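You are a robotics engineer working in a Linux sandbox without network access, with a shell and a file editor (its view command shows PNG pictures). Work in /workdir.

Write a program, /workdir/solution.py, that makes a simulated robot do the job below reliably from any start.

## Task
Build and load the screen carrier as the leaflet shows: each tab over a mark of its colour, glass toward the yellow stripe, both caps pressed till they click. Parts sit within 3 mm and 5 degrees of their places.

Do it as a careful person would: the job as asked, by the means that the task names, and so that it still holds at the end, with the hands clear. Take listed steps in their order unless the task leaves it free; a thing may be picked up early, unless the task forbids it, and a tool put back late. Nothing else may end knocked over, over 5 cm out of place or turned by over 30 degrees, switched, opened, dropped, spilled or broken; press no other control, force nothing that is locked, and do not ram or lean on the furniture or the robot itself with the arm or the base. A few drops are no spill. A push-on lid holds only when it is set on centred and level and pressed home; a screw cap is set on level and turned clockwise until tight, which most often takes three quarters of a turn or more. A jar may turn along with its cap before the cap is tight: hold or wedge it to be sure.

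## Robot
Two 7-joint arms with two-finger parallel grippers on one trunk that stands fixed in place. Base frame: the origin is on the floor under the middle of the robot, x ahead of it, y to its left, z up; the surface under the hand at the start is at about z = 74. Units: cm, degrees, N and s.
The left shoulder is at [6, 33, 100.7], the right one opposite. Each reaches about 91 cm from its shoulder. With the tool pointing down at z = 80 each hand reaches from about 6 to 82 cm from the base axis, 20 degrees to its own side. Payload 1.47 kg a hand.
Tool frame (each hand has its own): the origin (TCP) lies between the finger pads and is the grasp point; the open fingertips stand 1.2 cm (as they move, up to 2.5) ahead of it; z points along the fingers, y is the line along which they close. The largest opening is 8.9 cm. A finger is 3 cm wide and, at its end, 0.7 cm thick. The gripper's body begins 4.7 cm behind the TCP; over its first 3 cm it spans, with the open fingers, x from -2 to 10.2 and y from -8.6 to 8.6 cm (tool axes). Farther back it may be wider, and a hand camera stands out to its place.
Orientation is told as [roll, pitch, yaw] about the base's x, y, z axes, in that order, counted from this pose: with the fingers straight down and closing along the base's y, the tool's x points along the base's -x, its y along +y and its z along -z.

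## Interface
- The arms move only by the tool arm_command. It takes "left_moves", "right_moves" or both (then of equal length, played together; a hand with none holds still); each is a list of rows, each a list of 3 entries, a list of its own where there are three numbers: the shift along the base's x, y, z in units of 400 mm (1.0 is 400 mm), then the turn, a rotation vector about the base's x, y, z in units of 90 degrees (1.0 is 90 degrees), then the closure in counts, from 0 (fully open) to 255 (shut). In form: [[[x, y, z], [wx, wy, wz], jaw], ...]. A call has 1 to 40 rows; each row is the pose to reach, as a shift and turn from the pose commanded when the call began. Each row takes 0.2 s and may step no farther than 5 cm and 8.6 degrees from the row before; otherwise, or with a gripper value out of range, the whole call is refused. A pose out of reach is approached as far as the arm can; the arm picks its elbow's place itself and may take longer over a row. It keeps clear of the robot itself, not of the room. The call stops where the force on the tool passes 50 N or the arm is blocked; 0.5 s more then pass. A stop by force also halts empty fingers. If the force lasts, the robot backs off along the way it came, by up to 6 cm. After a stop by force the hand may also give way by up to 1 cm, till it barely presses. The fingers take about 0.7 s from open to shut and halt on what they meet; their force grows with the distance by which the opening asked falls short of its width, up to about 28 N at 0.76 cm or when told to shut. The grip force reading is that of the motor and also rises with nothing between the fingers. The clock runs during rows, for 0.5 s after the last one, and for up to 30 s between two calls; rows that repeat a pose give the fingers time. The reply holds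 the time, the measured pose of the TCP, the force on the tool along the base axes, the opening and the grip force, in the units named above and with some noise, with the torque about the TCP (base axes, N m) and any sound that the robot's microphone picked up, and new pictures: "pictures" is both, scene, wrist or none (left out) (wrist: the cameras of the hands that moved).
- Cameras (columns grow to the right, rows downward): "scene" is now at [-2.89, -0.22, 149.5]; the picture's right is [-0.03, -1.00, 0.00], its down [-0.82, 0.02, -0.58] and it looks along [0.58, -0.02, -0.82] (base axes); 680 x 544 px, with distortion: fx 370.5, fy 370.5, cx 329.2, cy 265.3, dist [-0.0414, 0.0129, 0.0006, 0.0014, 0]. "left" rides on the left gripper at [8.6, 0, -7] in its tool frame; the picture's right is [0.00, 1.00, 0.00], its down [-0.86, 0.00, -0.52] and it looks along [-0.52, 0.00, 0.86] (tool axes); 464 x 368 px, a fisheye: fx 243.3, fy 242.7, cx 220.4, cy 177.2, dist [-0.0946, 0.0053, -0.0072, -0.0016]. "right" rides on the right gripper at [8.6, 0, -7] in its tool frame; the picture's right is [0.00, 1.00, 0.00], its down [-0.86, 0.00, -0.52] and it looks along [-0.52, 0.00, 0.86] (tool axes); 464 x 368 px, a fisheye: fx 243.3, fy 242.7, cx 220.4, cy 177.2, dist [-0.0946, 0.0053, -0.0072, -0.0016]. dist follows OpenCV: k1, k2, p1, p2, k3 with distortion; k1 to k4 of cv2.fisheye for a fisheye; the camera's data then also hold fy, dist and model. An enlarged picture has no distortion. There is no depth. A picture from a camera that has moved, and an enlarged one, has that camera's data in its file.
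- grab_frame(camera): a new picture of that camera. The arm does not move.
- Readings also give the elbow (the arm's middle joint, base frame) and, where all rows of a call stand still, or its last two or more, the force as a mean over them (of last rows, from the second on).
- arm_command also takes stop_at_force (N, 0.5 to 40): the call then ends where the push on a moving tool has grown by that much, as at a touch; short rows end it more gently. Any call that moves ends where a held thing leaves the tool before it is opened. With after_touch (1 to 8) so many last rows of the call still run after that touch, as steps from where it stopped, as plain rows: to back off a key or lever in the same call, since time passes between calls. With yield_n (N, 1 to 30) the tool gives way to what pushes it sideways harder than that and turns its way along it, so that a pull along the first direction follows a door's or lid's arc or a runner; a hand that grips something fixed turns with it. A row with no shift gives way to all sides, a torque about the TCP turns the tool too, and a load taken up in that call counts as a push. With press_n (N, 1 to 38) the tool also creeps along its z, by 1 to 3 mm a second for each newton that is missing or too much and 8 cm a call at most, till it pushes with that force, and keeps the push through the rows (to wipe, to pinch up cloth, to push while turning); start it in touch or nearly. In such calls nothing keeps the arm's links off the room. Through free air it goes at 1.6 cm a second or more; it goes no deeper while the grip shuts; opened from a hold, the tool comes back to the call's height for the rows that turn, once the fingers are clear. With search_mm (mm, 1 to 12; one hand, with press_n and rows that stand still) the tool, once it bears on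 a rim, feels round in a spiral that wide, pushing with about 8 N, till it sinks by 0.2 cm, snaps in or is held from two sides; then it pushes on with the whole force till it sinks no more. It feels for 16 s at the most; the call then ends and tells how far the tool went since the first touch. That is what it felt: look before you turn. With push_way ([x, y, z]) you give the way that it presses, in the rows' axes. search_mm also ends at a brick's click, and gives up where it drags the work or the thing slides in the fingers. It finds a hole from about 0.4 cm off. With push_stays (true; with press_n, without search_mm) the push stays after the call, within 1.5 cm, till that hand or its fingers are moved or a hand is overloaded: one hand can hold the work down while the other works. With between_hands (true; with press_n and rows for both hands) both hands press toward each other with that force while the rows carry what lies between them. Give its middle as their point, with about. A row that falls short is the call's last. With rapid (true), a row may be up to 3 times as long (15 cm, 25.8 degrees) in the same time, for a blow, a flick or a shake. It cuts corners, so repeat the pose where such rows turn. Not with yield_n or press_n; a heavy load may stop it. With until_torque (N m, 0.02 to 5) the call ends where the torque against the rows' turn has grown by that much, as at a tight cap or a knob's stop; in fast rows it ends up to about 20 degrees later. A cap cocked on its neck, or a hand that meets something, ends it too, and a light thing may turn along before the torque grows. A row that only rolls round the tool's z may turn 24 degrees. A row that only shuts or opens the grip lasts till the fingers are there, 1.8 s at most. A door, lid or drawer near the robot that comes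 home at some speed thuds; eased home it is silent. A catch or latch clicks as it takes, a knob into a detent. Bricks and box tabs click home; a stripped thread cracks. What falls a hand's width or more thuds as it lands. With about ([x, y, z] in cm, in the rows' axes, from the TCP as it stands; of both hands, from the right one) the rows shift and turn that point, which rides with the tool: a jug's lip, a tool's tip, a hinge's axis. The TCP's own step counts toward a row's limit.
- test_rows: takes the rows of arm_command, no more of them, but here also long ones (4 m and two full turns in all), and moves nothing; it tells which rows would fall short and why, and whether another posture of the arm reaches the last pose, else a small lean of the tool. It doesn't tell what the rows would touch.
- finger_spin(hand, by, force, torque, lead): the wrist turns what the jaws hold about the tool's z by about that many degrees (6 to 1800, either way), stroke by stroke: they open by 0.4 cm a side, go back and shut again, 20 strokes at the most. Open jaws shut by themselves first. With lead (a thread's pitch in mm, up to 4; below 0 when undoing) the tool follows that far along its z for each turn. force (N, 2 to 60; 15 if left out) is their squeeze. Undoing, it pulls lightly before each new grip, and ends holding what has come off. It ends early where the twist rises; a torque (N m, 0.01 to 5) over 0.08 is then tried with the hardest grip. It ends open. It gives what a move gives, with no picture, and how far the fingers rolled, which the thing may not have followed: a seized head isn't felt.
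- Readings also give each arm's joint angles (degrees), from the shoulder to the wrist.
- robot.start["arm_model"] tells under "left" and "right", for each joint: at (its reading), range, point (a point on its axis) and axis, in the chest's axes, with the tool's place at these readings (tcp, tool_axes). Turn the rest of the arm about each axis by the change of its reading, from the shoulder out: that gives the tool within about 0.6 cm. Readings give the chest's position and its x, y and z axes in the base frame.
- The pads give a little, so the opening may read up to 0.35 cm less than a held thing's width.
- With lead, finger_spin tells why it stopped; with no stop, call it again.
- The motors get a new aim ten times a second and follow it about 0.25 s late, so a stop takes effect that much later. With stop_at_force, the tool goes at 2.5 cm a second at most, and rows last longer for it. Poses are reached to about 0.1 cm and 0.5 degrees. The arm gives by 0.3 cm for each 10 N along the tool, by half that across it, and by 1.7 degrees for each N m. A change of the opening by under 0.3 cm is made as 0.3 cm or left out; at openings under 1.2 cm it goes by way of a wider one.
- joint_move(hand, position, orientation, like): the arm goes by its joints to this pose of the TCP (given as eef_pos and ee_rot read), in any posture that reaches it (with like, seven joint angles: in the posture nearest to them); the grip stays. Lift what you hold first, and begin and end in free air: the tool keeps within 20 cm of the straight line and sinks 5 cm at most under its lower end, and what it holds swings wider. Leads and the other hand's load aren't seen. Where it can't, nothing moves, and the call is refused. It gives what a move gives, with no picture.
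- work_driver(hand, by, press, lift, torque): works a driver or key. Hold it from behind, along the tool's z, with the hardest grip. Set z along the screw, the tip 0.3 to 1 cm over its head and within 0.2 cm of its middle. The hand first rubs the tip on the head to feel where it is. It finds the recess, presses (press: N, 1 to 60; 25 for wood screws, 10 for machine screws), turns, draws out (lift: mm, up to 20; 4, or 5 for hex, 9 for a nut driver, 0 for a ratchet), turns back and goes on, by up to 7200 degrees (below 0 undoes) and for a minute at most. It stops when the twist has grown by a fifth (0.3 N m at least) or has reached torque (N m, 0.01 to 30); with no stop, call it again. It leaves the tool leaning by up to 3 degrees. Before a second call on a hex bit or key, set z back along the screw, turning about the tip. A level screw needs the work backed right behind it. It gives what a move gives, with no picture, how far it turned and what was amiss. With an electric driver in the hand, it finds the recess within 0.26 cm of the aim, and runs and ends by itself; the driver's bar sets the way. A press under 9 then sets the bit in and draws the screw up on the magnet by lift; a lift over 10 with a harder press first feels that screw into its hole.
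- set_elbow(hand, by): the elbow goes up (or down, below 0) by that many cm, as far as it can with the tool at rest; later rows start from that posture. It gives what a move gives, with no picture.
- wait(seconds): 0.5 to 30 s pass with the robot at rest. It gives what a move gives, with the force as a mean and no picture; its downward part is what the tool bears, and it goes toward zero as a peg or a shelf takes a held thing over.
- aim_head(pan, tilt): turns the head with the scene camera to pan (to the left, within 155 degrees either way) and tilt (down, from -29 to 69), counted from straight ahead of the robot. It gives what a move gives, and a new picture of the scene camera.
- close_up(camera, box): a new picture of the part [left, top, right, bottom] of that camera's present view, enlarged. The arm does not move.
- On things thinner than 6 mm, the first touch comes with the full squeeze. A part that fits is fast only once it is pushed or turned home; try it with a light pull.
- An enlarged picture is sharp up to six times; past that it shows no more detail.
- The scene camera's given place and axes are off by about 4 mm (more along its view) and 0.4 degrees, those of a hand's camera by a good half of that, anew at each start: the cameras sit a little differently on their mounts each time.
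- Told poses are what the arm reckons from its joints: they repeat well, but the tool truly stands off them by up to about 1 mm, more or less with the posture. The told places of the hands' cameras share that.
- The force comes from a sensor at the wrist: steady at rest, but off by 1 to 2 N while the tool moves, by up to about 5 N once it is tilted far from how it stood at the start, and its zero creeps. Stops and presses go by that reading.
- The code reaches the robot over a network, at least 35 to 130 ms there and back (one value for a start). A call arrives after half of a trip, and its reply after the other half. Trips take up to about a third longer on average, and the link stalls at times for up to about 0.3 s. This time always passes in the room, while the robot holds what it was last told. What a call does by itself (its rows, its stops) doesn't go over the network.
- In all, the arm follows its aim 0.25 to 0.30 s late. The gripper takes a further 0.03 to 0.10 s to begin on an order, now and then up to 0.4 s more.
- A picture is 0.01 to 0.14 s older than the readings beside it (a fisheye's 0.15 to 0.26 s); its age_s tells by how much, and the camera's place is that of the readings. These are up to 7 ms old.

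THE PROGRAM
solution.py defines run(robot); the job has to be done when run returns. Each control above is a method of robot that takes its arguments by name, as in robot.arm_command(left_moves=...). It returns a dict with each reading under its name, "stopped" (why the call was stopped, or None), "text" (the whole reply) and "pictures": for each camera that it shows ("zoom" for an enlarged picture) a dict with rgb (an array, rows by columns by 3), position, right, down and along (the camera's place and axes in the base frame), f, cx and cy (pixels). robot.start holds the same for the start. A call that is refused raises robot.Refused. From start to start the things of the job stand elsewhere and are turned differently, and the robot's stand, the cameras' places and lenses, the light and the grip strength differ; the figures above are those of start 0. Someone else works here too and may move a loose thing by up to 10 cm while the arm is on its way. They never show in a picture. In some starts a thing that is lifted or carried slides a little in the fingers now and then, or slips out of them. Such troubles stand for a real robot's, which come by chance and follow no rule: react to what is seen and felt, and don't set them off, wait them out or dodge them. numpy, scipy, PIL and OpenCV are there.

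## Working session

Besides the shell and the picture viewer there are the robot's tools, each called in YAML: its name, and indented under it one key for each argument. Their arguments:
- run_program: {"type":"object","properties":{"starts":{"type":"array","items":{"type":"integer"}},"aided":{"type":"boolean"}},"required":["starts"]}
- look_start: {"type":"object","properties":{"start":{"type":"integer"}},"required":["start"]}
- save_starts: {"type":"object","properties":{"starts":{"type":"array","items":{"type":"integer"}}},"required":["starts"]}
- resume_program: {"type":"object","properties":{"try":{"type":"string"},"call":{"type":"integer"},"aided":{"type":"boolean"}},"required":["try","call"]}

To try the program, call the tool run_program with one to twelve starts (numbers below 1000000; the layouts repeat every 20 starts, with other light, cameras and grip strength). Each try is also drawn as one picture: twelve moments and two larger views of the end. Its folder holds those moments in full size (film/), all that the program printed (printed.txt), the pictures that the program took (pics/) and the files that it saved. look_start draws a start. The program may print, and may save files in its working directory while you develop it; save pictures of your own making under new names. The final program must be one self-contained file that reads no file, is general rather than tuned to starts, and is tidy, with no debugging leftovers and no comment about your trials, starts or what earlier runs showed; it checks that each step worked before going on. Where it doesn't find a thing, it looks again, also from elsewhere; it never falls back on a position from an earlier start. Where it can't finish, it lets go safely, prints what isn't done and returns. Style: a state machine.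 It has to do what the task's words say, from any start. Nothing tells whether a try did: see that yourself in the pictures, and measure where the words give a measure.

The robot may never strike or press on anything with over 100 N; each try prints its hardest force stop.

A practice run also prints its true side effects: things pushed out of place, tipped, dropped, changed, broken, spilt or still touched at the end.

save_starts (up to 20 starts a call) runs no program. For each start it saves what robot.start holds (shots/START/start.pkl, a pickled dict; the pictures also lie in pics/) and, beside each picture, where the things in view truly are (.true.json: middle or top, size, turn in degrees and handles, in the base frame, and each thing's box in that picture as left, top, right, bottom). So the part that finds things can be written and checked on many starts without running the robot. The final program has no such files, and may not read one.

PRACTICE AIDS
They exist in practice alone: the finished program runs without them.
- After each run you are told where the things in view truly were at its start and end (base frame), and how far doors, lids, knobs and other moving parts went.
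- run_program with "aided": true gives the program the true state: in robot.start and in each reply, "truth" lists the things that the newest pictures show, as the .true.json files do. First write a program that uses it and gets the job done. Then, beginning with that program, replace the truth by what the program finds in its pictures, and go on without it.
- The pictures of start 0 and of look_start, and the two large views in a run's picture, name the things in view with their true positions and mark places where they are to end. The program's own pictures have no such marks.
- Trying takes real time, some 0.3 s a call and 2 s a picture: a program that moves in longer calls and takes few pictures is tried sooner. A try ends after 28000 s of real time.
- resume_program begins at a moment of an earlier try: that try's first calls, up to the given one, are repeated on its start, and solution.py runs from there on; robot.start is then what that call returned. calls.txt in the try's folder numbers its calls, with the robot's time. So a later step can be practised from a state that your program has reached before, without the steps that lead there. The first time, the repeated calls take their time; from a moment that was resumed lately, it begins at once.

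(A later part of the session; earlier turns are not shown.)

```bash
cd /workdir && cat src/e_rescue.py src/f_bench.py
```

```text
# ---------------------------------------------------------------- grips on a part that lies or is held any way round

HANDOVER = 6.0
MEETING_HEIGHT = TABLE + 32.0


@dataclass
class Grips:
    """Grips on one part, or a single one."""
    tools: np.ndarray       # the tool's pose in the part's frame as the fingers close
    holds: np.ndarray       # the same once they have turned the part square to them
    spans: np.ndarray       # what lies between the fingers
    openings: np.ndarray
    costs: np.ndarray

    def __getitem__(self, picks):
        return Grips(*(each[picks] for each in vars(self).values()))

    def best(self, costs, count):
        """The cheapest, with these costs added."""
        return replace(self, costs=self.costs + costs)[np.argsort(self.costs + costs)[:count]]

    def sweep(self, pose, backs):
        """The hand's boxes on its way in to each grip."""
        return [each for back in backs for each in hand_boxes(pose @ self.tools @ frame(z=-back), self.openings)]


def usual_grips(kind):
    return np.array([frame(yaw=turn) @ grip_pose(offset, kind.depth, yaw, tilt)
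                     for offset, yaw, tilt in kind.grips for turn in kind.turns])


@cache
def all_grips(kind):
    """Across the faces from all round the rim, even a little askew, and across the edges from either side."""
    length, width, height = kind.size
    along = np.linspace(-1, 1, 9) * max(0.0, length / 2 - 1.5)
    up = np.linspace(-1, 1, 3) * max(0.0, height / 2 - 1.2)
    rims = [(frame(), along), (frame(z=-height, pitch=180.0), along),
            *((frame(end * length / 2, 0.0, -height / 2, pitch=90.0 * end), up) for end in (-1, 1))]
    rows = [(tool, tool, width, width + 1.3, 0.0) for tool in usual_grips(kind)]
    for (rim, offsets), depth, yaw, tilt, askew in itertools.product(
            rims, {kind.depth, min(kind.depth, 1.3)}, (0, 180), range(-60, 61, 20), (-25, 0, 25)):
        opening = width + 1.3 + depth * np.tan(np.radians(abs(askew)))
        cost = 1.5 * (1 - depth / kind.depth) + abs(tilt) / 50 + abs(askew) / 15
        for offset in np.unique(offsets):
            hold = grip_pose(offset, depth, yaw, tilt)
            tool = frame(z=-depth / 2, roll=askew) @ frame(z=depth / 2) @ hold
            rows.append((rim @ tool, rim @ hold, width, opening, cost + 0.1 * abs(offset)))
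    for side, beyond, yaw, tilt, offset in itertools.product(
            (-90, 90), (-0.05, 0.8), (0, 180), range(-30, 31, 15), np.unique(along)):
        face = frame(z=-height / 2, roll=side) @ frame(z=width / 2)
        tool = face @ grip_pose(offset, width + beyond, yaw, tilt) @ frame(z=FINGERTIP - fingertip(height))
        rows.append((tool, tool, height, height + 1.4, 1.0 - beyond + abs(tilt) / 10 + 0.1 * abs(offset)))
    grips = Grips(*map(np.array, zip(*rows)))
    return grips[overlap(grips.sweep(np.eye(4), [0.0]), boxes_of([Part(kind, np.eye(4))]), 0.1) == 0]


def other(hand):
    return next(each for each in SHOULDERS if each != hand)


@dataclass
class Goal:
    """A seat to be filled, and the boxes of what stands round it."""
    kind: Kind
    pose: np.ndarray
    obstacles: list

    def directly(self, hand, holds):
        """The cost of setting the part in from each of these holds."""
        kind, tools = self.kind, self.pose @ holds
        tilt = np.degrees(np.arccos(np.clip(-holds[:, 2, 2], -1, 1)))
        offset = np.abs((holds @ (0.0, 0.0, 1.5, 1.0))[:, 0])
        unfit = (np.abs(holds[:, 1, 1]) < 0.85) | (tilt > 42.0) | (offset > 0.35 * kind.size[0])
        clash = overlap(hand_boxes(tools, kind.openings[1]), self.obstacles)
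        return (np.maximum(strain(hand, tools), strain(hand, raised(tools, kind.entry + HOVER)))
                + IMPOSSIBLE * unfit + 15 * clash ** 2 + tilt / 20 + (offset / kind.size[0] * 6) ** 2)

    @property
    def least_cost(self):
        return min(self.directly(hand, usual_grips(self.kind)).min() for hand in SHOULDERS)

    def outlook(self, hand, grips):
        """The cost of getting the part in from each of these grips, directly or by way of the other hand."""
        options = [self.directly(hand, frame(yaw=turn) @ grips.holds) for turn in self.kind.turns]
        takers = usual_grips(self.kind)
        costs = self.directly(other(hand), takers)
        for k, turn in itertools.product(np.argsort(costs)[:8], self.kind.turns):
            taker = hand_boxes(frame(yaw=turn) @ takers[k], self.kind.size[1] + 2.0)
            options.append(HANDOVER + costs[k] + 5 * overlap(hand_boxes(grips.holds, grips.openings), taker, 1.0))
        return np.minimum(np.min(options, axis=0), 3 * HANDOVER)


def plan_salvage(goal, pose, obstacles, tried):
    """The hand and the grip with which to take up a part that lies in this pose."""
    grips, options = all_grips(goal.kind), []
    for hand in SHOULDERS:
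        tools = pose @ grips.tools
        costs = np.maximum(strain(hand, tools), strain(hand, tools @ frame(z=-5.0))) + 3 * (1 + tools[:, 2, 2]) ** 2
        costs += sum(8.0 * (np.abs(tools - tool).max(axis=(1, 2)) < 1.0) for tool in tried)
        near = grips.best(costs, 900)
        near = near.best(6 * overlap(near.sweep(pose, (0.0, 2.0, 5.0)), obstacles, 0.25), 200)
        descent = near.sweep(raised(pose, 3.0), [5.0]) + near.sweep(raised(pose, 7.0), [5.0])
        near = near.best(6 * overlap(descent, obstacles + boxes_of([Part(goal.kind, pose)]), 0.5), 100)
        options.append((hand, near.best(goal.outlook(hand, near), 1)[0]))
    return min(options, key=lambda option: option[1].costs)


def ways_out(load, tool, span, obstacles):
    """Directions in which to draw a part from where it lies, the freest first."""
    leans = [direction(angle) * lean + (0.0, 0.0, 1.0) for angle in range(0, 360, 45) for lean in (0.5, 1.5)]
    ways = unit([(0.0, 0.0, 1.0), -tool[:3, 2], (tool @ load.pose)[:3, 2], *leans])
    ways = ways[ways[:, 2] > 0.2]
    tools = np.array([[shifted(tool, way * length) for way in ways] for length in (0.7, 1.5, 3.0, 5.0, 7.0)])
    costs = sum(overlap(boxes_of([load], each) + hand_boxes(each, span), obstacles, 0.2) for each in tools)
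    return ways[np.argsort(costs + 1.0 - ways[:, 2])]


def plan_handover(goal, hand, load, span):
    """The grip by which the other hand takes the part over, and the part's pose in the air for that."""
    giver, taker = inverse(load.pose), other(hand)
    grips = all_grips(goal.kind)
    grips = grips[(np.abs(grips.tools[:, 1, 1]) > 0.99) & (grips.costs < 2.0)]
    grips.openings = grips.spans + 2.0
    clash = overlap(grips.sweep(np.eye(4), (0.0, 4.0, 9.0)), hand_boxes(giver, min(FULL_OPENING, span + 2.0)), 1.0)
    grips = grips.best(5 * clash, 400)
    grips = grips.best(goal.outlook(taker, grips), 10)
    turns = Rotation.random(2500, random_state=0).as_matrix()
    poses = np.concatenate([stacked(turns, (x, 0.0, MEETING_HEIGHT)) for x in (44.0, 54.0)])

    def awkward(hand, tools):
        inward = unit((0.2, -np.sign(SHOULDERS[hand][1]), -0.9))
        return strain(hand, tools) + strain(hand, tools @ frame(z=-12.0)) + 6 * (1 - tools[:, :3, 2] @ inward) ** 2

    costs = [cost + awkward(taker, poses @ tool) for tool, cost in zip(grips.tools, grips.costs)]
    costs = np.array(costs) + awkward(hand, poses @ giver)
    grip, pose = np.unravel_index(costs.argmin(), costs.shape)
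    return replace(grips[grip], costs=costs.min()), poses[pose]


def plan_set_down(hand, load, tools, things):
    """The easiest of the tool's attitudes and a free spot for it, with the load just over the table."""
    row = np.median([thing.pose[0, 3] for thing in things if thing.kind in (BASE, HOLDER, RACK)])
    spots = [(row + x, y, 0.0) for x in np.arange(-6.0, 10.0, 3.0) for y in np.arange(-54.0, 55.0, 3.0)]
    tools = [raised(tool, TABLE + 0.3 - corners_of(boxes_of([load], tool))[:, 2].min()) for tool in tools]
    tools = np.array([shifted(tool, spot - tool[:3, 3] * (1, 1, 0)) for tool in tools for spot in spots])
    clash = overlap(boxes_of([load], tools) + hand_boxes(tools, 4.0), boxes_of(things), 2.5)
    return tools[np.argmin(strain(hand, tools) + clash + 0.02 * np.abs(tools[:, 1, 3]))]


# ---------------------------------------------------------------- what is where

LEVEL = (0.5, 0.5, 0.0, 3.0, 0.0, 0.0)
FROM_AFAR = (1.0, 1.0, 1.0, 3.0, 0.3, 0.3)
TABLE_MIDDLE, TABLE_REACH = np.array([62.0, 0.0, TABLE]), (38.0, 68.0)
SURE = 0.5


def look_for(picture, patches, edges, guess, reach, turns, freedom=LEVEL, cell=0.2, least=0.35):
    """Searches round the guess by colour, then fits the edges. Returns None if they don't agree."""
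    for _, pose in search(picture, patches, guess[:3, 3], reach, heading(guess) + np.array(turns), cell, least=least):
        sight = fit([picture], edges, pose, freedom, 3 * cell)
        if sight.support > SURE:
            return sight
    return None


def see_load(picture, kind, tool, held):
    """The part's pose in the tool's frame, for it may have slid down or turned between the fingers."""
    if kind.is_screen or kind is CAP:
        return held
    pinch = inverse(held) @ frame(z=1.5)
    guesses = [tool @ held @ pinch @ frame(pitch=pitch) @ inverse(pinch) @ frame(z=-slid)
               for slid in (0.0, 0.6, 1.2) for pitch in (0.0, -4.0, 4.0) if slid or not pitch]
    sights = [fit([picture], kind.edges, guess, (0.2, 0.05, 0.4, 0.3, 3.0, 0.0), 0.3) for guess in guesses]
    best = max(sights, key=lambda sight: sight.support + 0.1 * (sight is sights[0]))
    return inverse(tool) @ best.pose if best.support > SURE else held


class Bench:
    """What is known of the things on the table, and how pictures bring it up to date."""

    def __init__(self):
        self.todo, self.built, self.loose = leaflet_steps(), [], []
        self.base = self.holder = self.rack = self.leaflet = None
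        self.vacant = []    # parts that a closer look did not bear out

    def carrier(self):
        return [Part(BASE, np.eye(4)), *self.built]

    @property
    def panels_lean(self):
        """They do so in their grooves till a rail holds them."""
        return not any(part.kind is RAIL for part in self.built)

    def screens(self):
        return [part for part in self.loose if part.kind.is_screen]

    def standing_screens(self):
        """Those in the holder and those in the carrier."""
        return self.screens() + [Part(part.kind, self.base @ part.pose) for part in self.built if part.kind.is_screen]

    def missing(self, kind):
        return sum(step.kind is kind for step in self.todo) - sum(part.kind is kind for part in self.loose)

    def fixtures(self):
        known = ((HOLDER, self.holder), (RACK, self.rack), (LEAFLET, self.leaflet))
        return ([Part(part.kind, self.base @ part.pose) for part in self.carrier()]
                + [Part(kind, pose) for kind, pose in known if pose is not None])

    def obstacles(self):
        return boxes_of(self.fixtures())

    def surroundings(self, part):
        """Everything that is known, but for this part."""
        return [Part(GROUND, np.eye(4)), *self.fixtures(), *(each for each in self.loose if each is not part)]

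    def goal(self, seat):
        return Goal(seat.kind, self.base @ seat.pose, boxes_of(self.carrier(), self.base))

    def fill(self, seat, part):
        self.loose.remove(part)
        self.todo.remove(seat)
        self.built.append(seat)

    def forget(self, part):
        self.loose.remove(part)
        self.vacant.append(part)

    def find_base(self, picture, guess, reach, turns, cell=0.4):
        frame_parts = [part for part in self.carrier() if part.kind in (BASE, PANEL, RAIL)]
        for _, pose in search(picture, patches_of(frame_parts), guess[:3, 3], reach,
                              heading(guess) + np.array(turns), cell, least=0.2):
            return self.follow_base(picture, pose) or self.follow_base(picture, pose, FROM_AFAR)
        return False

    def follow_base(self, picture, guess, freedom=LEVEL):
        """Refines the carrier's pose from a picture that shows it close to the guess."""
        rigid = [part for part in self.carrier() if part.kind in (BASE, PANEL, RAIL)]
        rigid = rigid[:1] if self.panels_lean else rigid
        sight = fit([picture.behind(boxes_of(self.built, guess))], edges_of(rigid), guess, freedom, 0.5)
        if sight.support > SURE:
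            self.base = levelled(sight.pose, TABLE)
        return sight.support > SURE

    def place_holder(self, pose):
        for screen in self.screens():
            screen.pose = pose @ inverse(self.holder) @ screen.pose
        self.holder = pose

    def stock(self):
        return [Part(screen.kind, inverse(self.holder) @ screen.pose) for screen in self.screens()]

    def find_holder(self, picture):
        rim = [each for each in HOLDER.patches if each[0] == "table"]
        patches = HOLDER.patches if self.holder is None else rim + patches_of(self.stock())
        for _, pose in search(picture, patches, TABLE_MIDDLE, TABLE_REACH, np.arange(0, 360, 2), 0.3, 4, (8, 8), 0.1):
            if distance(pose, self.base) > 16:
                self.holder = pose
                self.loose = [part for part in self.loose if not part.kind.is_screen]
                self.loose += [Part(part.kind, pose @ part.pose) for part in screens_in_holder(picture, pose)]
                return

    def take_stock(self, picture):
        """Looks for those things whose places are not known."""
        picture = picture.behind(boxes_of(self.built, self.base))
        if self.leaflet is None:
            for _, pose in search(picture, LEAFLET.patches, (self.base[0, 3] + 28, 0.0, TABLE), (16, 30),
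                                  np.arange(-30, 31, 2), 0.4, least=0.55):
                self.leaflet = pose @ frame(x=-1.5) @ LEAFLET_LEAN
        if any(self.missing(kind) for kind in SCREENS.values()):
            self.find_holder(picture)
        for kind in filter(self.missing, (PANEL, RAIL, BAR, CAP)):
            for _, pose in search(picture, kind.patches, TABLE_MIDDLE + (0, 0, kind.rest), TABLE_REACH, kind.headings,
                                  min(0.3, kind.size[0] / 11), 6, (kind.size[0], 2.5), kind.least):
                known = [part.pose for part in self.loose + self.vacant if part.kind is kind]
                if self.missing(kind) > 0 and all(distance(pose, each) > 2.0 for each in known):
                    self.loose.append(Part(kind, pose))
        racked = [part.pose for part in self.loose if part.kind in (PANEL, RAIL)]
        if self.rack is None and len(racked) == 4:
            self.rack = frame(*np.mean(racked, axis=0)[:2, 3], TABLE, heading(racked[-1]))

    def follow_part(self, picture, part):
        """Refines a loose part's pose from close by. Tells whether it is still there."""
        kind = part.kind
        turns, leeway = ([0], 0.0) if kind is CAP else (range(-14, 15), 2.0)
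        sights = [look_for(picture, kind.patches, kind.edges, part.pose @ frame(yaw=turn), 3.2, turns,
                           (0.5, 0.5, 0, leeway, 0, 0), 0.1, 0.6) for turn in (0, 180)[:1 + (kind is PANEL)]]
        if any(sights):
            part.pose = max(filter(None, sights), key=lambda sight: sight.support).pose
        return any(sights)

    def follow_screen(self, picture, screen):
        """Refines the poses of the holder and of a screen in it.

        Returns how far the screen's top leans off its slot, or None if they are not there.
        """
        stock = self.stock()
        yaw = heading(along_lines(picture, raised(self.holder, 5.0), 16.0, 21.0, np.arange(-5, 5.1, 0.25)))
        for _, pose in search(picture, patches_of(stock), self.holder[:3, 3], 1.4, [yaw], 0.1):
            holder = fit([picture.behind(boxes_of(stock, pose))], edges_of([Part(HOLDER, np.eye(4)), *stock]),
                         pose, (0.5, 0.5, 0, 0, 0, 0), 0.6)
            if holder.support > SURE / 2:
                self.place_holder(holder.pose)
                tab = fit([picture], screen.kind.edges, screen.pose, (0.3, 0.6, 0, 0, 0, 0), 0.7)
                if tab.support > SURE:
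                    along, across, _ = (inverse(screen.pose) @ tab.pose)[:3, 3]
                    screen.pose = screen.pose @ frame(x=along)
                    return 0.85 * across * screen.pose[:3, 1]
        return None

    def see_panel(self, picture, seat):
        """The best fit of a panel that stands in its groove and may lean."""
        return max((fit([picture], PANEL.edges, self.base @ seat.pose @ frame(y=lean), (0.15, 0.3, 0, 0.3, 0, 0), 0.25)
                    for lean in (0.0, 0.3, 0.6)), key=lambda sight: sight.support * sight.visible)

    def sits(self, picture, seat):
        """Whether the picture shows the part down in its seat."""
        self.follow_base(picture.behind(boxes_of([seat], self.base)), self.base)
        picture, target = picture.behind(boxes_of(self.built, self.base)), self.base @ seat.pose
        if seat.kind is PANEL:
            target = self.see_panel(picture, seat).pose
        sight = fit([picture], seat.kind.edges, target, (0.2, 0.1, 0.3, 0.3, 1.0, 0.0), 0.4)
        _, _, height, _, pitch, _ = unframe(inverse(target) @ sight.pose)
        return sight.support > SURE and abs(height) < 0.65 and abs(pitch) < 2.5

    def is_seated(self, pose, seat):
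        """Whether a part in this pose is in its seat."""
        kind, play = seat.kind, 0.5 + 0.4 * (seat.kind is PANEL)
        ends = np.array([(-0.5, 0.0, 0.0), (0.5, 0.0, 0.0)]) * kind.size[0]
        offsets = [inverse(self.base @ seat.pose) @ pose @ frame(yaw=turn) for turn in kind.turns]
        return any(norm(carry(offset, ends) - ends).max() < play and offset[2, 2] > 0.98 for offset in offsets)

    def way_in(self, picture, seat):
        """The poses by which a part goes from above its seat into it, as the picture shows the carrier."""
        kind, target = seat.kind, self.base @ seat.pose
        if kind is RAIL and self.panels_lean:
            front, back = ((self.see_panel(picture, panel).pose - self.base @ panel.pose)[:3, 3] @ target[:3, 0]
                           for panel in sorted(self.built[:2], key=lambda panel: -panel.pose[1, 3]))
            return rail_way(target, *np.clip((0.85 * front, 1.15 * back), -0.52, 0.52))
        if kind is PANEL:
            return panel_way(target)
        if kind.is_screen:
            return screen_way(target, kind)
        if kind in (BAR, CAP):
            hidden = picture.behind(boxes_of(self.built, self.base))
            far, near = (fit([hidden], RAIL.edges, self.base @ rail.pose, (0.1, 0.1, 0, 0.3, 0, 0), 0.3).pose[:3, 3]
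                         for rail in self.built[2:4])
            place = (far + near) / 2 + (far - near) * seat.pose[0, 3] / (2 * PIN_SPACING)
            target = frame(*place[:2], target[2, 3], bearing(far - near))
        return [raised(target, kind.entry + HOVER), target]
```

```bash
cd /workdir && cat src/f_fallen.py dev/tail.py
```

```text
# ---------------------------------------------------------------- finding a part that has fallen

ANY_WAY = (0.5, 0.5, 0.5, 3.0, 3.0, 6.0)


def telling(skin):
    """The skin with its areas weighted: a small patch of a strong colour tells more than a dull face."""
    skin = skin.copy()
    for tint in np.unique(skin[:, 7]):
        own = skin[:, 7] == tint
        skin[own, 6] *= (1.0 if tint < len(HUES) else 0.35) / np.sqrt(skin[own, 6].sum())
    return skin


def thinned(skin, count, random):
    picks = random.choice(len(skin), count, p=skin[:, 6] / skin[:, 6].sum())
    return np.c_[skin[picks, :6], np.full(count, skin[:, 6].sum() / count), skin[picks, 7]]


def hot_spots(clues, tint, near, reach):
    """The points in space that several pictures show in this colour though nothing known is there."""
    axes = [np.arange(near[k] - reach, near[k] + reach, 0.6) for k in (0, 1)] + [np.arange(0.2, 15, 0.6) + TABLE]
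    grid = np.stack(np.meshgrid(*axes), -1).reshape(-1, 3)
    votes = sum(each.gain(grid, tint) for each in clues)
    return grid[votes > max(0.7, 0.6 * votes.max())]


def about(pivots, turns):
    return stacked(turns, pivots - (turns @ pivots[..., None])[..., 0])


def agreement(clues, kind, poses, count, strictness, random):
    """How well the pictures bear out each pose, judged by so many samples of the part's skin and edges."""
    patches, edges = thinned(telling(kind.skin), count, random), random.choice(kind.contour, count)
    return sum(each.colours(poses, patches, strictness) + 0.03 * len(kind.contour) * each.lines(poses, edges)
               for each in clues)


def candidates(clues, kind, expected, reach, random):
    """Poses that explain the new colours in the pictures, found by trial and improvement."""
    skin, quarter_turns = kind.skin, Rotation.create_group("O").as_matrix()
    marks = skin[skin[:, 7] == skin[-1, 7], :3]
    poses = list(expected)
    for tint in {skin[-1, 7], skin[:, 7].min()}:
        spots = hot_spots(clues, int(tint), expected[0][:3, 3], reach)
        if len(spots):
            tumbles = Rotation.from_euler("xyz", random.normal(0, (100, 30, 35), (8000, 3)), degrees=True)
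            turns = expected[0][:3, :3] @ tumbles.as_matrix()
            points = random.choice(skin[skin[:, 7] == tint, :3], len(turns))
            seeds = stacked(turns, random.choice(spots, len(turns)) - (turns @ points[..., None])[..., 0])
            poses += list(seeds[np.argsort(-agreement(clues, kind, seeds, 60, 0.2, random))[:40 if tint == skin[-1, 7] else 15]])
    for progress in np.linspace(0.0, 1.0, 24):
        count = 1500 // len(poses)
        sizes = 0.1 ** progress * random.uniform(0.0, 1.0, (len(poses) * count, 1))
        sizes[::count] = 0.0
        turns = Rotation.from_rotvec(random.normal(0, (30, 15, 15), (len(sizes), 3)) * sizes, degrees=True)
        moves = about(random.choice(marks, len(sizes)), turns.as_matrix())
        moves[:, :3, 3] += random.normal(0, 1.0, (len(sizes), 3)) * sizes
        moves[1::count] = about(marks.mean(axis=0), random.choice(quarter_turns, len(poses)))
        trials = np.repeat(poses, count, axis=0) @ moves
        scores = agreement(clues, kind, trials, int(100 + 150 * progress), 0.2 + 0.5 * progress, random)
        scores, trials = scores.reshape(-1, count), trials.reshape(-1, count, 4, 4)
        poses, scores = trials[np.arange(len(poses)), scores.argmax(axis=1)], scores.max(axis=1)
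        poses = distinct(poses[np.argsort(-scores)], kind, 0.8)[:int(60 - 50 * progress)]
    return poses


def mismatch(kind, one, other):
    """How far a part's corners lie apart between two poses, at the most."""
    return norm(corners_of([(one, *kind.boxes[0])]) - corners_of([(other, *kind.boxes[0])])).max()


def distinct(poses, kind, apart):
    kept = []
    for pose in poses:
        if all(mismatch(kind, pose, other) > apart for other in kept):
            kept.append(pose)
    return kept


def flipped(kind, pose):
    """The poses in which a part fills the same room."""
    middle = frame(z=-kind.size[2] / 2)
    return [pose @ middle @ frame(0, 0, 0, *turn) @ inverse(middle) for turn in np.eye(4, 3, -1) * 180]


def merit_of(sight):
    return (sight.support - 0.4) * sight.visible / 25


def turn_between(one, other):
    return np.degrees(Rotation.from_matrix(one[:3, :3].T @ other[:3, :3]).magnitude())


def see_body(pictures, kind, guess, freedom):
    """Fits all of a part's edges, first loosely and then closely."""
    for reach in (0.6, 0.3):
        hidden = [picture.behind(boxes_of([Part(kind, guess)])) for picture in pictures]
        sight = fit(hidden, kind.contour, guess, 2 * reach * np.array(freedom), reach)
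        guess = sight.pose
    return sight


def locate(pictures, kind, expected, things, random, reach=24.0):
    """The likeliest fit of a part that is none of the known things, or None.

    expected holds poses that it may have, the one in which it was last seen first.
    """
    clues = [Clues(picture, blocks_of(things)) for picture in pictures]
    pictures = [picture.behind(boxes_of(things)) for picture in pictures]

    def likeliest(guesses):
        sights = [see_body(pictures, kind, guess, ANY_WAY) for guess in guesses]
        twins = [pose for thing in things if thing.kind is kind for pose in flipped(kind, thing.pose)]
        sights = [sight for sight in sights if all(mismatch(kind, sight.pose, twin) > 1.2 for twin in twins)]
        return max(sights, default=None, key=lambda sight: (
            merit_of(sight) - turn_between(sight.pose, expected[0]) / 150
            + sum(each.colours(sight.pose[None], telling(kind.skin), 0.5)[0] for each in clues)))

    sight = likeliest(candidates(clues, kind, expected, reach, random) + expected)
    return likeliest(flipped(kind, sight.pose)) if sight and kind in (PANEL, RAIL, BAR) else sight


def laid_flat(kind, pose):
    """A part that lies on its side within its own thickness is taken to lie quite so."""
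    _, width, height = kind.size
    lean = (np.degrees(np.arctan2(pose[2, 2], pose[2, 1])) + 90.0) % 180.0 - 90.0
    middle = frame(z=-height / 2)
    return pose @ middle @ frame(roll=lean) @ inverse(middle) if abs(np.radians(lean)) * height < width < height else pose


def pinched(kind, held, span):
    """The pose nearest to this one in the tool's frame at which fingers that close on the span hold the part."""
    middle = frame(z=-kind.size[2] / 2)
    centre = held @ middle
    across = centre[:3, 1 if span == kind.size[1] else 2]
    turn = Rotation.align_vectors([(0.0, np.sign(across[1]), 0.0)], [across])[0].as_matrix()
    centre = about(np.array([0.0, 0.0, 1.0]), turn[None])[0] @ centre
    centre[1, 3] = 0.0
    return centre @ inverse(middle)


def see_in_hand(picture, load, tool, span, things):
    """The fit, in the tool's frame, of a part that may have slid and turned between the fingers; for each flip."""
    kind, hand = load.kind, hand_boxes(tool, span)
    clues = Clues(picture, blocks_of(things) + [(pose, "black", low, high) for pose, low, high in hand])
    shifts = np.array(list(itertools.product(np.arange(-2.4, 2.5, 0.4), np.arange(-2.4, 2.5, 0.4), range(-30, 31, 3))))
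    slides = np.array([frame(x, 0.0, z + 1.5, pitch=pitch) @ frame(z=-1.5) for x, z, pitch in shifts])
    random = np.random.default_rng(0)
    best = slides[agreement([clues], kind, tool @ slides @ load.pose, 200, 0.7, random).argmax()] @ load.pose
    sights = []
    for pose in flipped(kind, best)[:4 if kind in (PANEL, RAIL) else 1]:
        for reach in (0.6, 0.3):
            hidden = picture.behind(hand + boxes_of([Part(kind, pose)], tool))
            sight = fit([hidden], moved_edges(kind.contour, pose), tool, (0.5, 0.05, 0.5, 0.3, 3.0, 0.3), reach)
            sight.pose = pose = inverse(tool) @ sight.pose @ pose
        sights.append(sight)
    return sights



STATES_DEV = "find_base calibrate survey choose find_part find_screen grasp align insert secure release check finish slide_base slide_holder arrange recover drag_holder press_top inspect salvage hand_over right_cap".split()

# ======================= development logging
import sys as _sys, time as _time, os as _os, pickle as _pickle
_LOG = open("log.txt", "w")
_S = {"n": 0, "pic": 0, "job": None, "truth": None, "k": 0}
def L(*a):
    _LOG.write(" ".join(str(x) for x in a) + "\n"); _LOG.flush()
def F(v, n=2):
    return "[" + " ".join(f"{x:.{n}f}" for x in np.ravel(v)) + "]"
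_call = Link.call
def call(self, control, **a):
    try: r = _call(self, control, **a)
    except self.robot.Refused as e:
        L("    REFUSED", control, str(e)[:300]); raise
    _S["n"] += 1
    if r.get("pictures"): _S["pic"] = _S["n"]
    hand = next((h for h in SHOULDERS if f"{h}_moves" in a), None)
    if hand:
        g = lambda k: r[f"{hand}_{k}"]
        extra = {k: v for k, v in a.items() if not k.endswith("_moves")}
        snd = [l for l in r["text"].split("\n") if any(w in l.lower() for w in ("sound", "click", "thud", "heard", "micro", "search", "felt", "touch", "sank"))]
        L(f"    #{_S['n']} t{r['time']:.0f} {hand[0]} n{len(a[hand+'_moves'])}", F(g("eef_pos")), F(g("ee_rot"), 1), "F", F(g("wrist_force"), 1), "M", F(g("moment")), "o", g("opening"), ("J" + F(g("joint angles"), 0)) if len(a[hand+'_moves']) > 9 or "out of reach" in r["text"] else "", "OOR" * ("out of reach" in r["text"]), extra or "", (r["stopped"] or "").replace("stopped in ","").replace("the force on the tool","force")[:70], snd or "")
    elif control not in ("grab_frame", "close_up"):
        L(f"    #{_S['n']} {control}", a, r.get("stopped") or "", *([f"t{r['time']:.0f}", F(r[a['hand']+'_eef_pos']), "J" + F(r[a['hand']+'_joint angles'], 0)] if "hand" in a else []))
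    if r.get("pictures") and r.get("truth"):
        _S["truth"] = r["truth"]; _S.setdefault("all", {})[_S["n"]] = r["truth"]
        j = _S["job"]
        if j is not None and j.load:
            k = j.seat.kind; p = j.arm.pose @ j.load.pose
            t = truth_near(k, p)
            if t: L("      held truth: rel", F(t[0]), "yaw", f"{t[1]:.1f}", "tilt", t[2], f"own {np.degrees(np.arccos(np.clip(p[2,2],-1,1))):.0f}")
    return r
Link.call = call
_NAMES = {"base": ("carrier base", 90, -0.8), "side panel": ("ribbed", 270, 3.3), "cross rail": ("notched", 0, 0.7), "keeper bar": ("keeper", 90, 0.5), "cap": ("cap", 0, 0.85), "screen holder": ("screen holder", 0, -1.1)}
for _c, _h in TAB_HEIGHTS.items(): _NAMES[f"{_c} screen"] = (_c, 180, (7.4 - _h) / 2)
def truth_near(kind, pose):
    name, dyaw, dz = _NAMES[kind.name]
    c = carry(pose, (0, 0, -dz))
    T = [t for t in _S["truth"] or [] if name in t["name"]]
    if not T: return None
    t = min(T, key=lambda t: np.linalg.norm(t["centre"] - c))
    return pose[:3, :3].T @ (t["centre"] - c), (t["yaw"] + dyaw - heading(pose) + 90) % 180 - 90, t["tilt"]
_KINDS = [BASE, HOLDER, PANEL, RAIL, BAR, CAP, *SCREENS.values()]
_fit = fit
def fit(pictures, edges, guess, freedom, reach=0.4, **kw):
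    picture = pictures[0]
    r = _fit(pictures, edges, guess, freedom, reach, **kw)
    if _S.get("quiet"): return r
    kind = next((k for k in _KINDS if k.edges is edges or k.__dict__.get('contour') is edges), None)
    t = kind and truth_near(kind, r.pose)
    _S["k"] += 1
    L(f"      fit{_S['k']} pic{_S['pic']} {kind.name if kind else 'group'} sup {r.support:.2f} of {r.visible} moved", F(unframe(inverse(guess) @ r.pose)), "at", F(unframe(r.pose)[:4]), f"truth {F(t[0])} {t[1]:.1f} tilt {t[2]}" if t else "")
    _pickle.dump(dict(pic=_S["pic"], cam=picture.pose, focal=picture.focal, centre=picture.centre, fisheye=picture.fisheye, blockers=list(picture.blockers), edges=edges, guess=guess, pose=r.pose, freedom=freedom, reach=reach, shape=picture.rgb.shape), _FITS); _FITS.flush()
    return r
_FITS = open("fits.pkl", "wb")
_see_load = see_load
def see_load(picture, kind, tool, held):
    _S["quiet"] = True; r = _see_load(picture, kind, tool, held); _S["quiet"] = False
    t = truth_near(kind, tool @ r)
    L("      load moved", F(unframe(inverse(held) @ r)), f"truth {F(t[0])} {t[1]:.1f} tilt {t[2]}" if t else "")
    return r
_see_panel = Bench.see_panel
def see_panel(self, picture, seat):
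    _S["quiet"] = True; r = _see_panel(self, picture, seat); _S["quiet"] = False
    t = truth_near(PANEL, r.pose)
    L(f"      panel sup {r.support:.2f} of {r.visible} off", F(unframe(inverse(self.base @ seat.pose) @ r.pose)[:2]), f"truth {F(t[0])} tilt {t[2]}" if t else "")
    return r
Bench.see_panel = see_panel
_search = search
def search(picture, patches, centre, *a, **kw):
    t0 = _time.process_time()
    r = _search(picture, patches, centre, *a, **kw)
    kind = next((k for k in _KINDS if k.patches is patches), None)
    L(f"      search pic{_S['pic']} {kind.name if kind else 'group'} {_time.process_time()-t0:.1f}s", *[f"{s:.2f}{F(unframe(p)[[0,1,3]],1)}" for s, p in r])
    return r
def _wrap_state(name):
    f = getattr(Job, name)
    def g(self):
        _S["job"] = self
        L(name, self.bench.todo[0].kind.name if self.bench.todo else "", f"step {len(self.bench.built)}")
        r = f(self)
        if name == "choose" and self.plan is not None: L("      plan", self.plan.hand, f"{self.plan.cost:.1f}", F(unframe(self.plan.grip @ DOWN), 1), F(unframe(self.plan.seat_grip @ DOWN), 1))
        if name == "calibrate": L("      cameras", *[F(unframe(a.camera_correction)) for a in self.arms.values()], F(unframe(self.bench.base)))
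        if name == 'arrange': L('      slide', F(self.slide), 'drag', F(self.drag))
        if name == "inspect" and self.load:
            t = truth_near(self.load.kind, self.arm.pose @ self.load.pose); L("      in hand", F(unframe(inverse(self.load.pose) @ DOWN), 1), "truth", t and F(t[0]), t and f"{t[1]:.1f}", "->", r.__name__)
        if name == "insert": L("      short", "ok" if r.__name__ == "release" else "STUCK")
        return r
    g.__name__ = name; setattr(Job, name, g)
import inspect as _inspect
for _n in STATES_DEV:
    if hasattr(Job, _n): _wrap_state(_n)
_again = Job.again
def again(self, state, reason, *a, **k):
    L("!! AGAIN", reason); print("again:", len(self.bench.built), reason)
    return _again(self, state, reason, *a, **k)
Job.again = again



def _quiet(f):
    def g(*a, **k):
        q = _S.get("quiet"); _S["quiet"] = True
        try: return f(*a, **k)
        finally: _S["quiet"] = q
    return g
_locate = _quiet(locate)
def locate(pictures, kind, expected, things, *a):
    r = _locate(pictures, kind, expected, things, *a)
    _S["case"] = _S.get("case", 0) + 1
    j = _S["job"]; b = j.bench; P = lambda parts: [(p.kind.name, p.pose) for p in parts]
    _pickle.dump(dict(pictures=[_plain(p) for p in pictures], head=None, base=b.base, holder=b.holder, rack=b.rack, leaflet=b.leaflet, built=P(b.built), todo=P(b.todo),
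                      loose=P([p for p in b.loose if p is not j.part]), part=P([j.part])[0], seat=P([j.seat])[0], last_seen=expected[0], found=r and r.pose,
                      truth={k: v for k, v in _S["all"].items() if k > _S["n"] - 40}), open(f"case{_S['case']}.pkl", "wb"))
    t = r and truth_near(kind, r.pose)
    L(f"      locate case{_S['case']}", r and f"sup {r.support:.2f} of {r.visible} at {F(unframe(r.pose), 1)}", t and f"truth {F(t[0])} tilt {t[2]} own {np.degrees(np.arccos(np.clip(r.pose[2,2],-1,1))):.0f}")
    return r
_see_in_hand = _quiet(see_in_hand)
def see_in_hand(picture, load, tool, span, things):
    r = _see_in_hand(picture, load, tool, span, things)
    _S["hand"] = _S.get("hand", 0) + 1
    _pickle.dump(dict(picture=_plain(picture), kind=load.kind.name, held=load.pose, tool=tool, span=span, things=[(p.kind.name, p.pose) for p in things], found=[s.pose for s in r], truth=_S["truth"]), open(f"hand{_S['hand']}.pkl", "wb"))
    t = truth_near(load.kind, tool @ r[0].pose)
    L(f"      hand{_S['hand']}", *[f"{s.support:.2f}/{s.visible}" for s in r], "moved", F(unframe(inverse(load.pose) @ r[0].pose), 1), t and f"truth {F(t[0])} {t[1]:.1f}")
    return r
_plan_salvage, _plan_handover = plan_salvage, plan_handover
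def plan_salvage(goal, pose, *a):
    h, g = _plan_salvage(goal, pose, *a)
    L("      grip", h, f"c{g.costs:.1f} span {g.spans} ov {overlap(g.sweep(pose, (0, 2, 5)), a[0]):.1f} tip", F((g.tools @ (0, 0, 2.5, 1))[:3], 1), "dir", F(g.tools[:3, 2], 1), "at", F((pose @ g.tools)[:3, 3]), F((pose @ g.tools)[:3, 2], 1))
    return h, g
def plan_handover(goal, hand, load, span):
    g, X = _plan_handover(goal, hand, load, span)
    L("      pass", f"c{g.costs:.1f} tip", F((g.tools @ (0, 0, 2.5, 1))[:3], 1), "dir", F(g.tools[:3, 2], 1), "A", F((X @ inverse(load.pose))[:3, 2], 1), "B", F((X @ g.tools)[:3, 3]), F((X @ g.tools)[:3, 2], 1))
    return g, X
def _plain(p): return dict(rgb=p.rgb.astype(np.uint8), focal=p.focal, centre=p.centre, fisheye=p.fisheye, pose=p.pose, blockers=list(p.blockers))
_give_up = Job.give_up
def give_up(self, trouble):
    L("GIVE UP", trouble)
    return _give_up(self, trouble)
Job.give_up = give_up

# ---- injected drops
DROP_STEPS = lambda rng: []
STOP_AFTER = 99
SEED = 0
_travel, _init, _choose = Arm.travel, Job.__init__, Job.choose
def init(self, robot):
    _init(self, robot)
    _S["rng"] = np.random.default_rng(int(abs(sum(robot.start["left_eef_pos"]) * 1000 + sum(robot.start["right_eef_pos"]) * 37)) + sum(int(p["rgb"][::9, ::9].sum()) for p in robot.start["pictures"].values()) + SEED)
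    _S["drops"] = list(DROP_STEPS(_S["rng"])); L("drops", _S["drops"])
Job.__init__ = init
Job.choose = lambda self: None if len(self.bench.built) >= STOP_AFTER else _choose(self)
def travel(self, tool, opening=None, clear=CLEAR_HEIGHT):
    j = _S["job"]
    if self.load and len(j.bench.built) in _S["drops"] and distance(tool, self.pose) > 5:
        _S["drops"].remove(len(j.bench.built))
        poses = self.route(tool, clear)
        k = int(_S["rng"].integers(3, max(4, min(len(poses) - 2, 22))))
        rows = []
        for i, p in enumerate(poses[:k + 2]):
            turn = Rotation.from_matrix(p[:3, :3] @ self.aim[:3, :3].T).as_rotvec(degrees=True)
            rows.append([((p[:3, 3] - self.aim[:3, 3]) / 40).tolist(), (turn / 90).tolist(), SHUT if i < k else int(255 * (1 - (self.opening + 1.0) / 8.89))])
        L("INJECT drop at row", k, "of", len(poses)); print("inject", len(j.bench.built), k, len(poses))
        self.link.call("arm_command", **{f"{self.hand}_moves": rows})
        self.jaw, self.aim = rows[-1][2], self.pose
        raise Dropped
    return _travel(self, tool, opening, clear)
Arm.travel = travel


# ---- saved states, for resuming
import io as _io, base64 as _b64
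_NAMED = {k.name: k for k in _KINDS + [RACK, LEAFLET]}
class _P(_pickle.Pickler):
    def persistent_id(self, o): return ("kind", o.name) if isinstance(o, Kind) else ("part", o.kind.name, o.pose) if isinstance(o, Part) else None
class _U(_pickle.Unpickler):
    def persistent_load(self, p): return _NAMED[p[1]] if p[0] == "kind" else Part(_NAMED[p[1]], p[2])
_choose2 = Job.choose
def choose(self):
    f = f"state{len(self.bench.built)}.pkl"
    if not _os.path.exists(f):
        _P(open(f, "wb")).dump(dict(n=_S["n"], bench=vars(self.bench), scene=self.scene_correction, drag=self.drag, arms={h: (a.jaw, a.aim, a.camera_correction) for h, a in self.arms.items()}))
        L("STATE", len(self.bench.built), "call", _S["n"])
    return _choose2(self)
Job.choose = choose
RESUME = None
_find_base = Job.find_base
def find_base(self):
    global RESUME
    if not RESUME: return _find_base(self)
    d = _U(_io.BytesIO(_b64.b64decode(RESUME))).load(); RESUME = None
    vars(self.bench).update(d["bench"]); self.scene_correction, self.drag = d["scene"], d["drag"]; _S["n"] = d["n"]; _S["job"] = self
    for h, a in self.arms.items(): a.jaw, a.aim, a.camera_correction = d["arms"][h]
    return self.choose
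Job.find_base = find_base
```

```bash
cd /workdir && cp -r src backup/src_ctx7 && grep -nE "^(STATE|!!|recover|salvage|inspect|hand_over|GIVE)|locate|grip |in hand|pass |short|left the tool|plan " runs/028_start48/log.txt | cut -c1-190 | head -150
```

```text
52:STATE 0 call 33
54:      plan left 0.0 [0.0 0.0 -0.7 0.0 0.0 0.0] [0.0 0.0 -0.7 0.0 0.0 0.0]
76:      short ok
86:STATE 1 call 49
88:      plan left 0.7 [0.0 0.0 -0.7 0.0 0.0 0.0] [0.0 0.0 -0.7 0.0 0.0 0.0]
95:!! AGAIN the side panel is not where it was seen
97:      plan left 0.7 [0.0 0.0 -0.7 0.0 0.0 0.0] [0.0 0.0 -0.7 0.0 0.0 0.0]
120:      short ok
130:STATE 2 call 68
132:      plan left 0.2 [-1.0 0.0 0.3 -0.0 0.0 0.0] [1.0 0.0 0.3 180.0 0.0 0.0]
138:!! AGAIN the cross rail is not where it was seen
140:      plan left 0.2 [-1.0 0.0 0.3 -0.0 0.0 0.0] [1.0 0.0 0.3 180.0 0.0 0.0]
161:      short ok
170:STATE 3 call 86
172:      plan left 0.2 [-1.0 0.0 0.3 -0.0 0.0 0.0] [1.0 0.0 0.3 180.0 0.0 0.0]
177:!! AGAIN the cross rail is not where it was seen
179:      plan left 0.2 [-1.0 0.0 0.3 -0.0 0.0 0.0] [1.0 0.0 0.3 180.0 0.0 0.0]
184:!! AGAIN the cross rail is not where it was seen
186:      plan left 0.2 [-1.0 0.0 0.3 -0.0 0.0 0.0] [1.0 0.0 0.3 180.0 0.0 0.0]
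205:      short ok
214:STATE 4 call 105
217:      plan right 0.0 [0.0 0.0 0.8 0.0 0.0 0.0] [0.0 0.0 0.8 0.0 0.0 0.0]
238:!! AGAIN the red screen does not go in
239:      short STUCK
251:!! AGAIN the red screen does not go in
252:      short STUCK
263:!! AGAIN the red screen does not go in
264:      short STUCK
265:inspect red screen step 4
278:      in hand [0.0 -0.0 1.0 -0.0 -1.5 0.0] truth [0.09 0.05 -0.12] 0.1 -> hand_over
279:hand_over red screen step 4
280:      pass c7.3 tip [6.5 0.0 -3.7] dir [-1.0 0.0 -0.0] A [0.2 0.6 -0.8] B [44.20 9.41 108.45] [0.1 -0.8 -0.6]
291:!! AGAIN the hands cannot pass the red screen on
292:inspect red screen step 4
304:      in hand [9.2 -0.0 -3.8 180.0 89.8 180.0] truth [0.21 0.05 -0.11] 11.2 -> hand_over
305:hand_over red screen step 4
306:      pass c1.3 tip [-2.0 0.0 -1.7] dir [0.0 0.0 -1.0] A [0.1 -0.8 -0.6] B [43.96 -2.08 105.44] [0.2 0.6 -0.8]
315:!! AGAIN the hands cannot pass the red screen on
316:inspect red screen step 4
328:      in hand [-2.2 -0.0 1.0 0.0 0.0 0.0] truth [0.10 0.06 0.06] 0.0 -> align
339:!! AGAIN the red screen does not go in
340:      short STUCK
351:!! AGAIN the red screen does not go in
352:      short STUCK
363:!! AGAIN the red screen does not go in
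364:      short STUCK
375:!! AGAIN the red screen does not go in
376:      short STUCK
377:inspect red screen step 4
389:      in hand [-2.4 -0.0 1.2 -0.0 -4.0 0.0] truth [0.10 0.08 0.11] -0.2 -> align
401:!! AGAIN the red screen does not go in
402:      short STUCK
412:      short ok
421:STATE 5 call 218
423:      plan right 0.1 [0.3 0.0 0.8 180.0 0.0 0.0] [0.3 0.0 0.8 180.0 0.0 0.0]
445:!! AGAIN the red screen does not go in
446:      short STUCK
456:      short ok
465:STATE 6 call 240
467:      plan right 0.1 [-0.3 0.0 0.8 0.0 0.0 0.0] [-0.3 0.0 0.8 0.0 0.0 0.0]
488:!! AGAIN the purple screen does not go in
489:      short STUCK
500:!! AGAIN the purple screen does not go in
501:      short STUCK
512:!! AGAIN the purple screen does not go in
513:      short STUCK
514:inspect purple screen step 6
526:      in hand [-0.2 -0.0 0.8 0.0 -2.2 0.0] truth [0.06 0.04 0.07] 0.1 -> align
537:      short ok
546:STATE 7 call 281
548:      plan right 0.1 [-0.3 0.0 0.8 0.0 0.0 0.0] [-0.3 0.0 0.8 0.0 0.0 0.0]
571:      short ok
580:STATE 8 call 299
582:      plan right 0.1 [-0.3 0.0 0.8 0.0 0.0 0.0] [-0.3 0.0 0.8 0.0 0.0 0.0]
596:    #308 t577 r n18 [60.88 -23.94 93.49] [-0.1 -0.1 96.3] F [0.0 -0.4 0.0] M [0.04 0.03 -0.01] o 0.0 J[18 18 -10 99 3 63 91]   row 4 (right hand): the held thing left the tool; the comma
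597:recover green screen step 8
603:      locate case1 sup 0.81 of 472 at [68.1 -23.0 76.3 97.0 0.8 88.3] truth [-0.18 0.10 0.12] tilt 90 own 88
604:!! AGAIN the green screen cannot be taken up again
605:salvage green screen step 8
606:      grip right c43.1 span 7.4 ov 3.9 tip [-6.3 -0.0 -3.7] dir [0.5 -0.9 -0.0] at [65.34 -30.88 78.39] [-0.1 0.5 -0.9]
611:recover green screen step 8
618:      locate case2 sup 0.78 of 355 at [68.1 -23.0 76.4 97.3 0.9 88.1] truth [-0.15 0.01 0.13] tilt 90 own 88
619:!! AGAIN the green screen cannot be taken up again
620:salvage green screen step 8
621:      grip right c42.9 span 7.4 ov 3.9 tip [-6.3 -0.0 -3.7] dir [0.5 -0.9 -0.0] at [65.37 -30.90 78.50] [-0.1 0.5 -0.9]
626:recover green screen step 8
632:      locate case3 sup 0.79 of 373 at [68.0 -23.0 76.5 97.2 0.9 86.6] truth [-0.15 0.02 0.19] tilt 90 own 87
633:!! AGAIN the green screen cannot be taken up again
634:salvage green screen step 8
635:      grip right c44.9 span 7.4 ov 4.7 tip [-5.0 -0.9 -3.7] dir [0.0 -1.0 -0.0] at [64.89 -28.43 77.90] [0.1 -0.0 -1.0]
640:recover green screen step 8
646:      locate case4 sup 0.81 of 384 at [68.0 -23.0 76.5 97.1 0.7 86.2] truth [-0.13 -0.02 0.20] tilt 90 own 86
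647:!! AGAIN the green screen cannot be taken up again
648:salvage green screen step 8
649:      grip right c43.7 span 7.4 ov 4.5 tip [-5.0 -0.9 -3.7] dir [0.0 -1.0 -0.0] at [64.86 -28.46 77.91] [0.1 -0.0 -1.0]
655:recover green screen step 8
662:      locate case5 sup 0.78 of 367 at [68.0 -23.0 76.5 97.2 0.9 85.9] truth [-0.13 -0.03 0.20] tilt 90 own 86
663:!! AGAIN the green screen cannot be taken up again
664:salvage green screen step 8
665:      grip left c44.4 span 7.4 ov 3.8 tip [6.3 -0.0 -3.7] dir [-0.5 -0.9 -0.0] at [63.24 -15.97 78.27] [0.1 -0.5 -0.9]
672:recover green screen step 8
680:      locate case6 sup 0.76 of 370 at [68.1 -23.1 76.4 97.0 0.8 87.1] truth [-0.12 0.01 0.16] tilt 90 own 87
681:!! AGAIN the green screen cannot be taken up again
682:salvage green screen step 8
683:      grip right c49.8 span 7.4 ov 4.8 tip [-6.9 -0.5 -3.7] dir [-0.3 -1.0 -0.0] at [65.05 -29.77 78.27] [0.1 -0.3 -1.0]
689:recover green screen step 8
695:      locate case7 sup 0.80 of 374 at [68.0 -23.1 76.5 97.1 0.8 86.8] truth [-0.14 -0.02 0.16] tilt 90 own 87
696:!! AGAIN the green screen cannot be taken up again
697:GIVE UP the green screen cannot be taken up again
```

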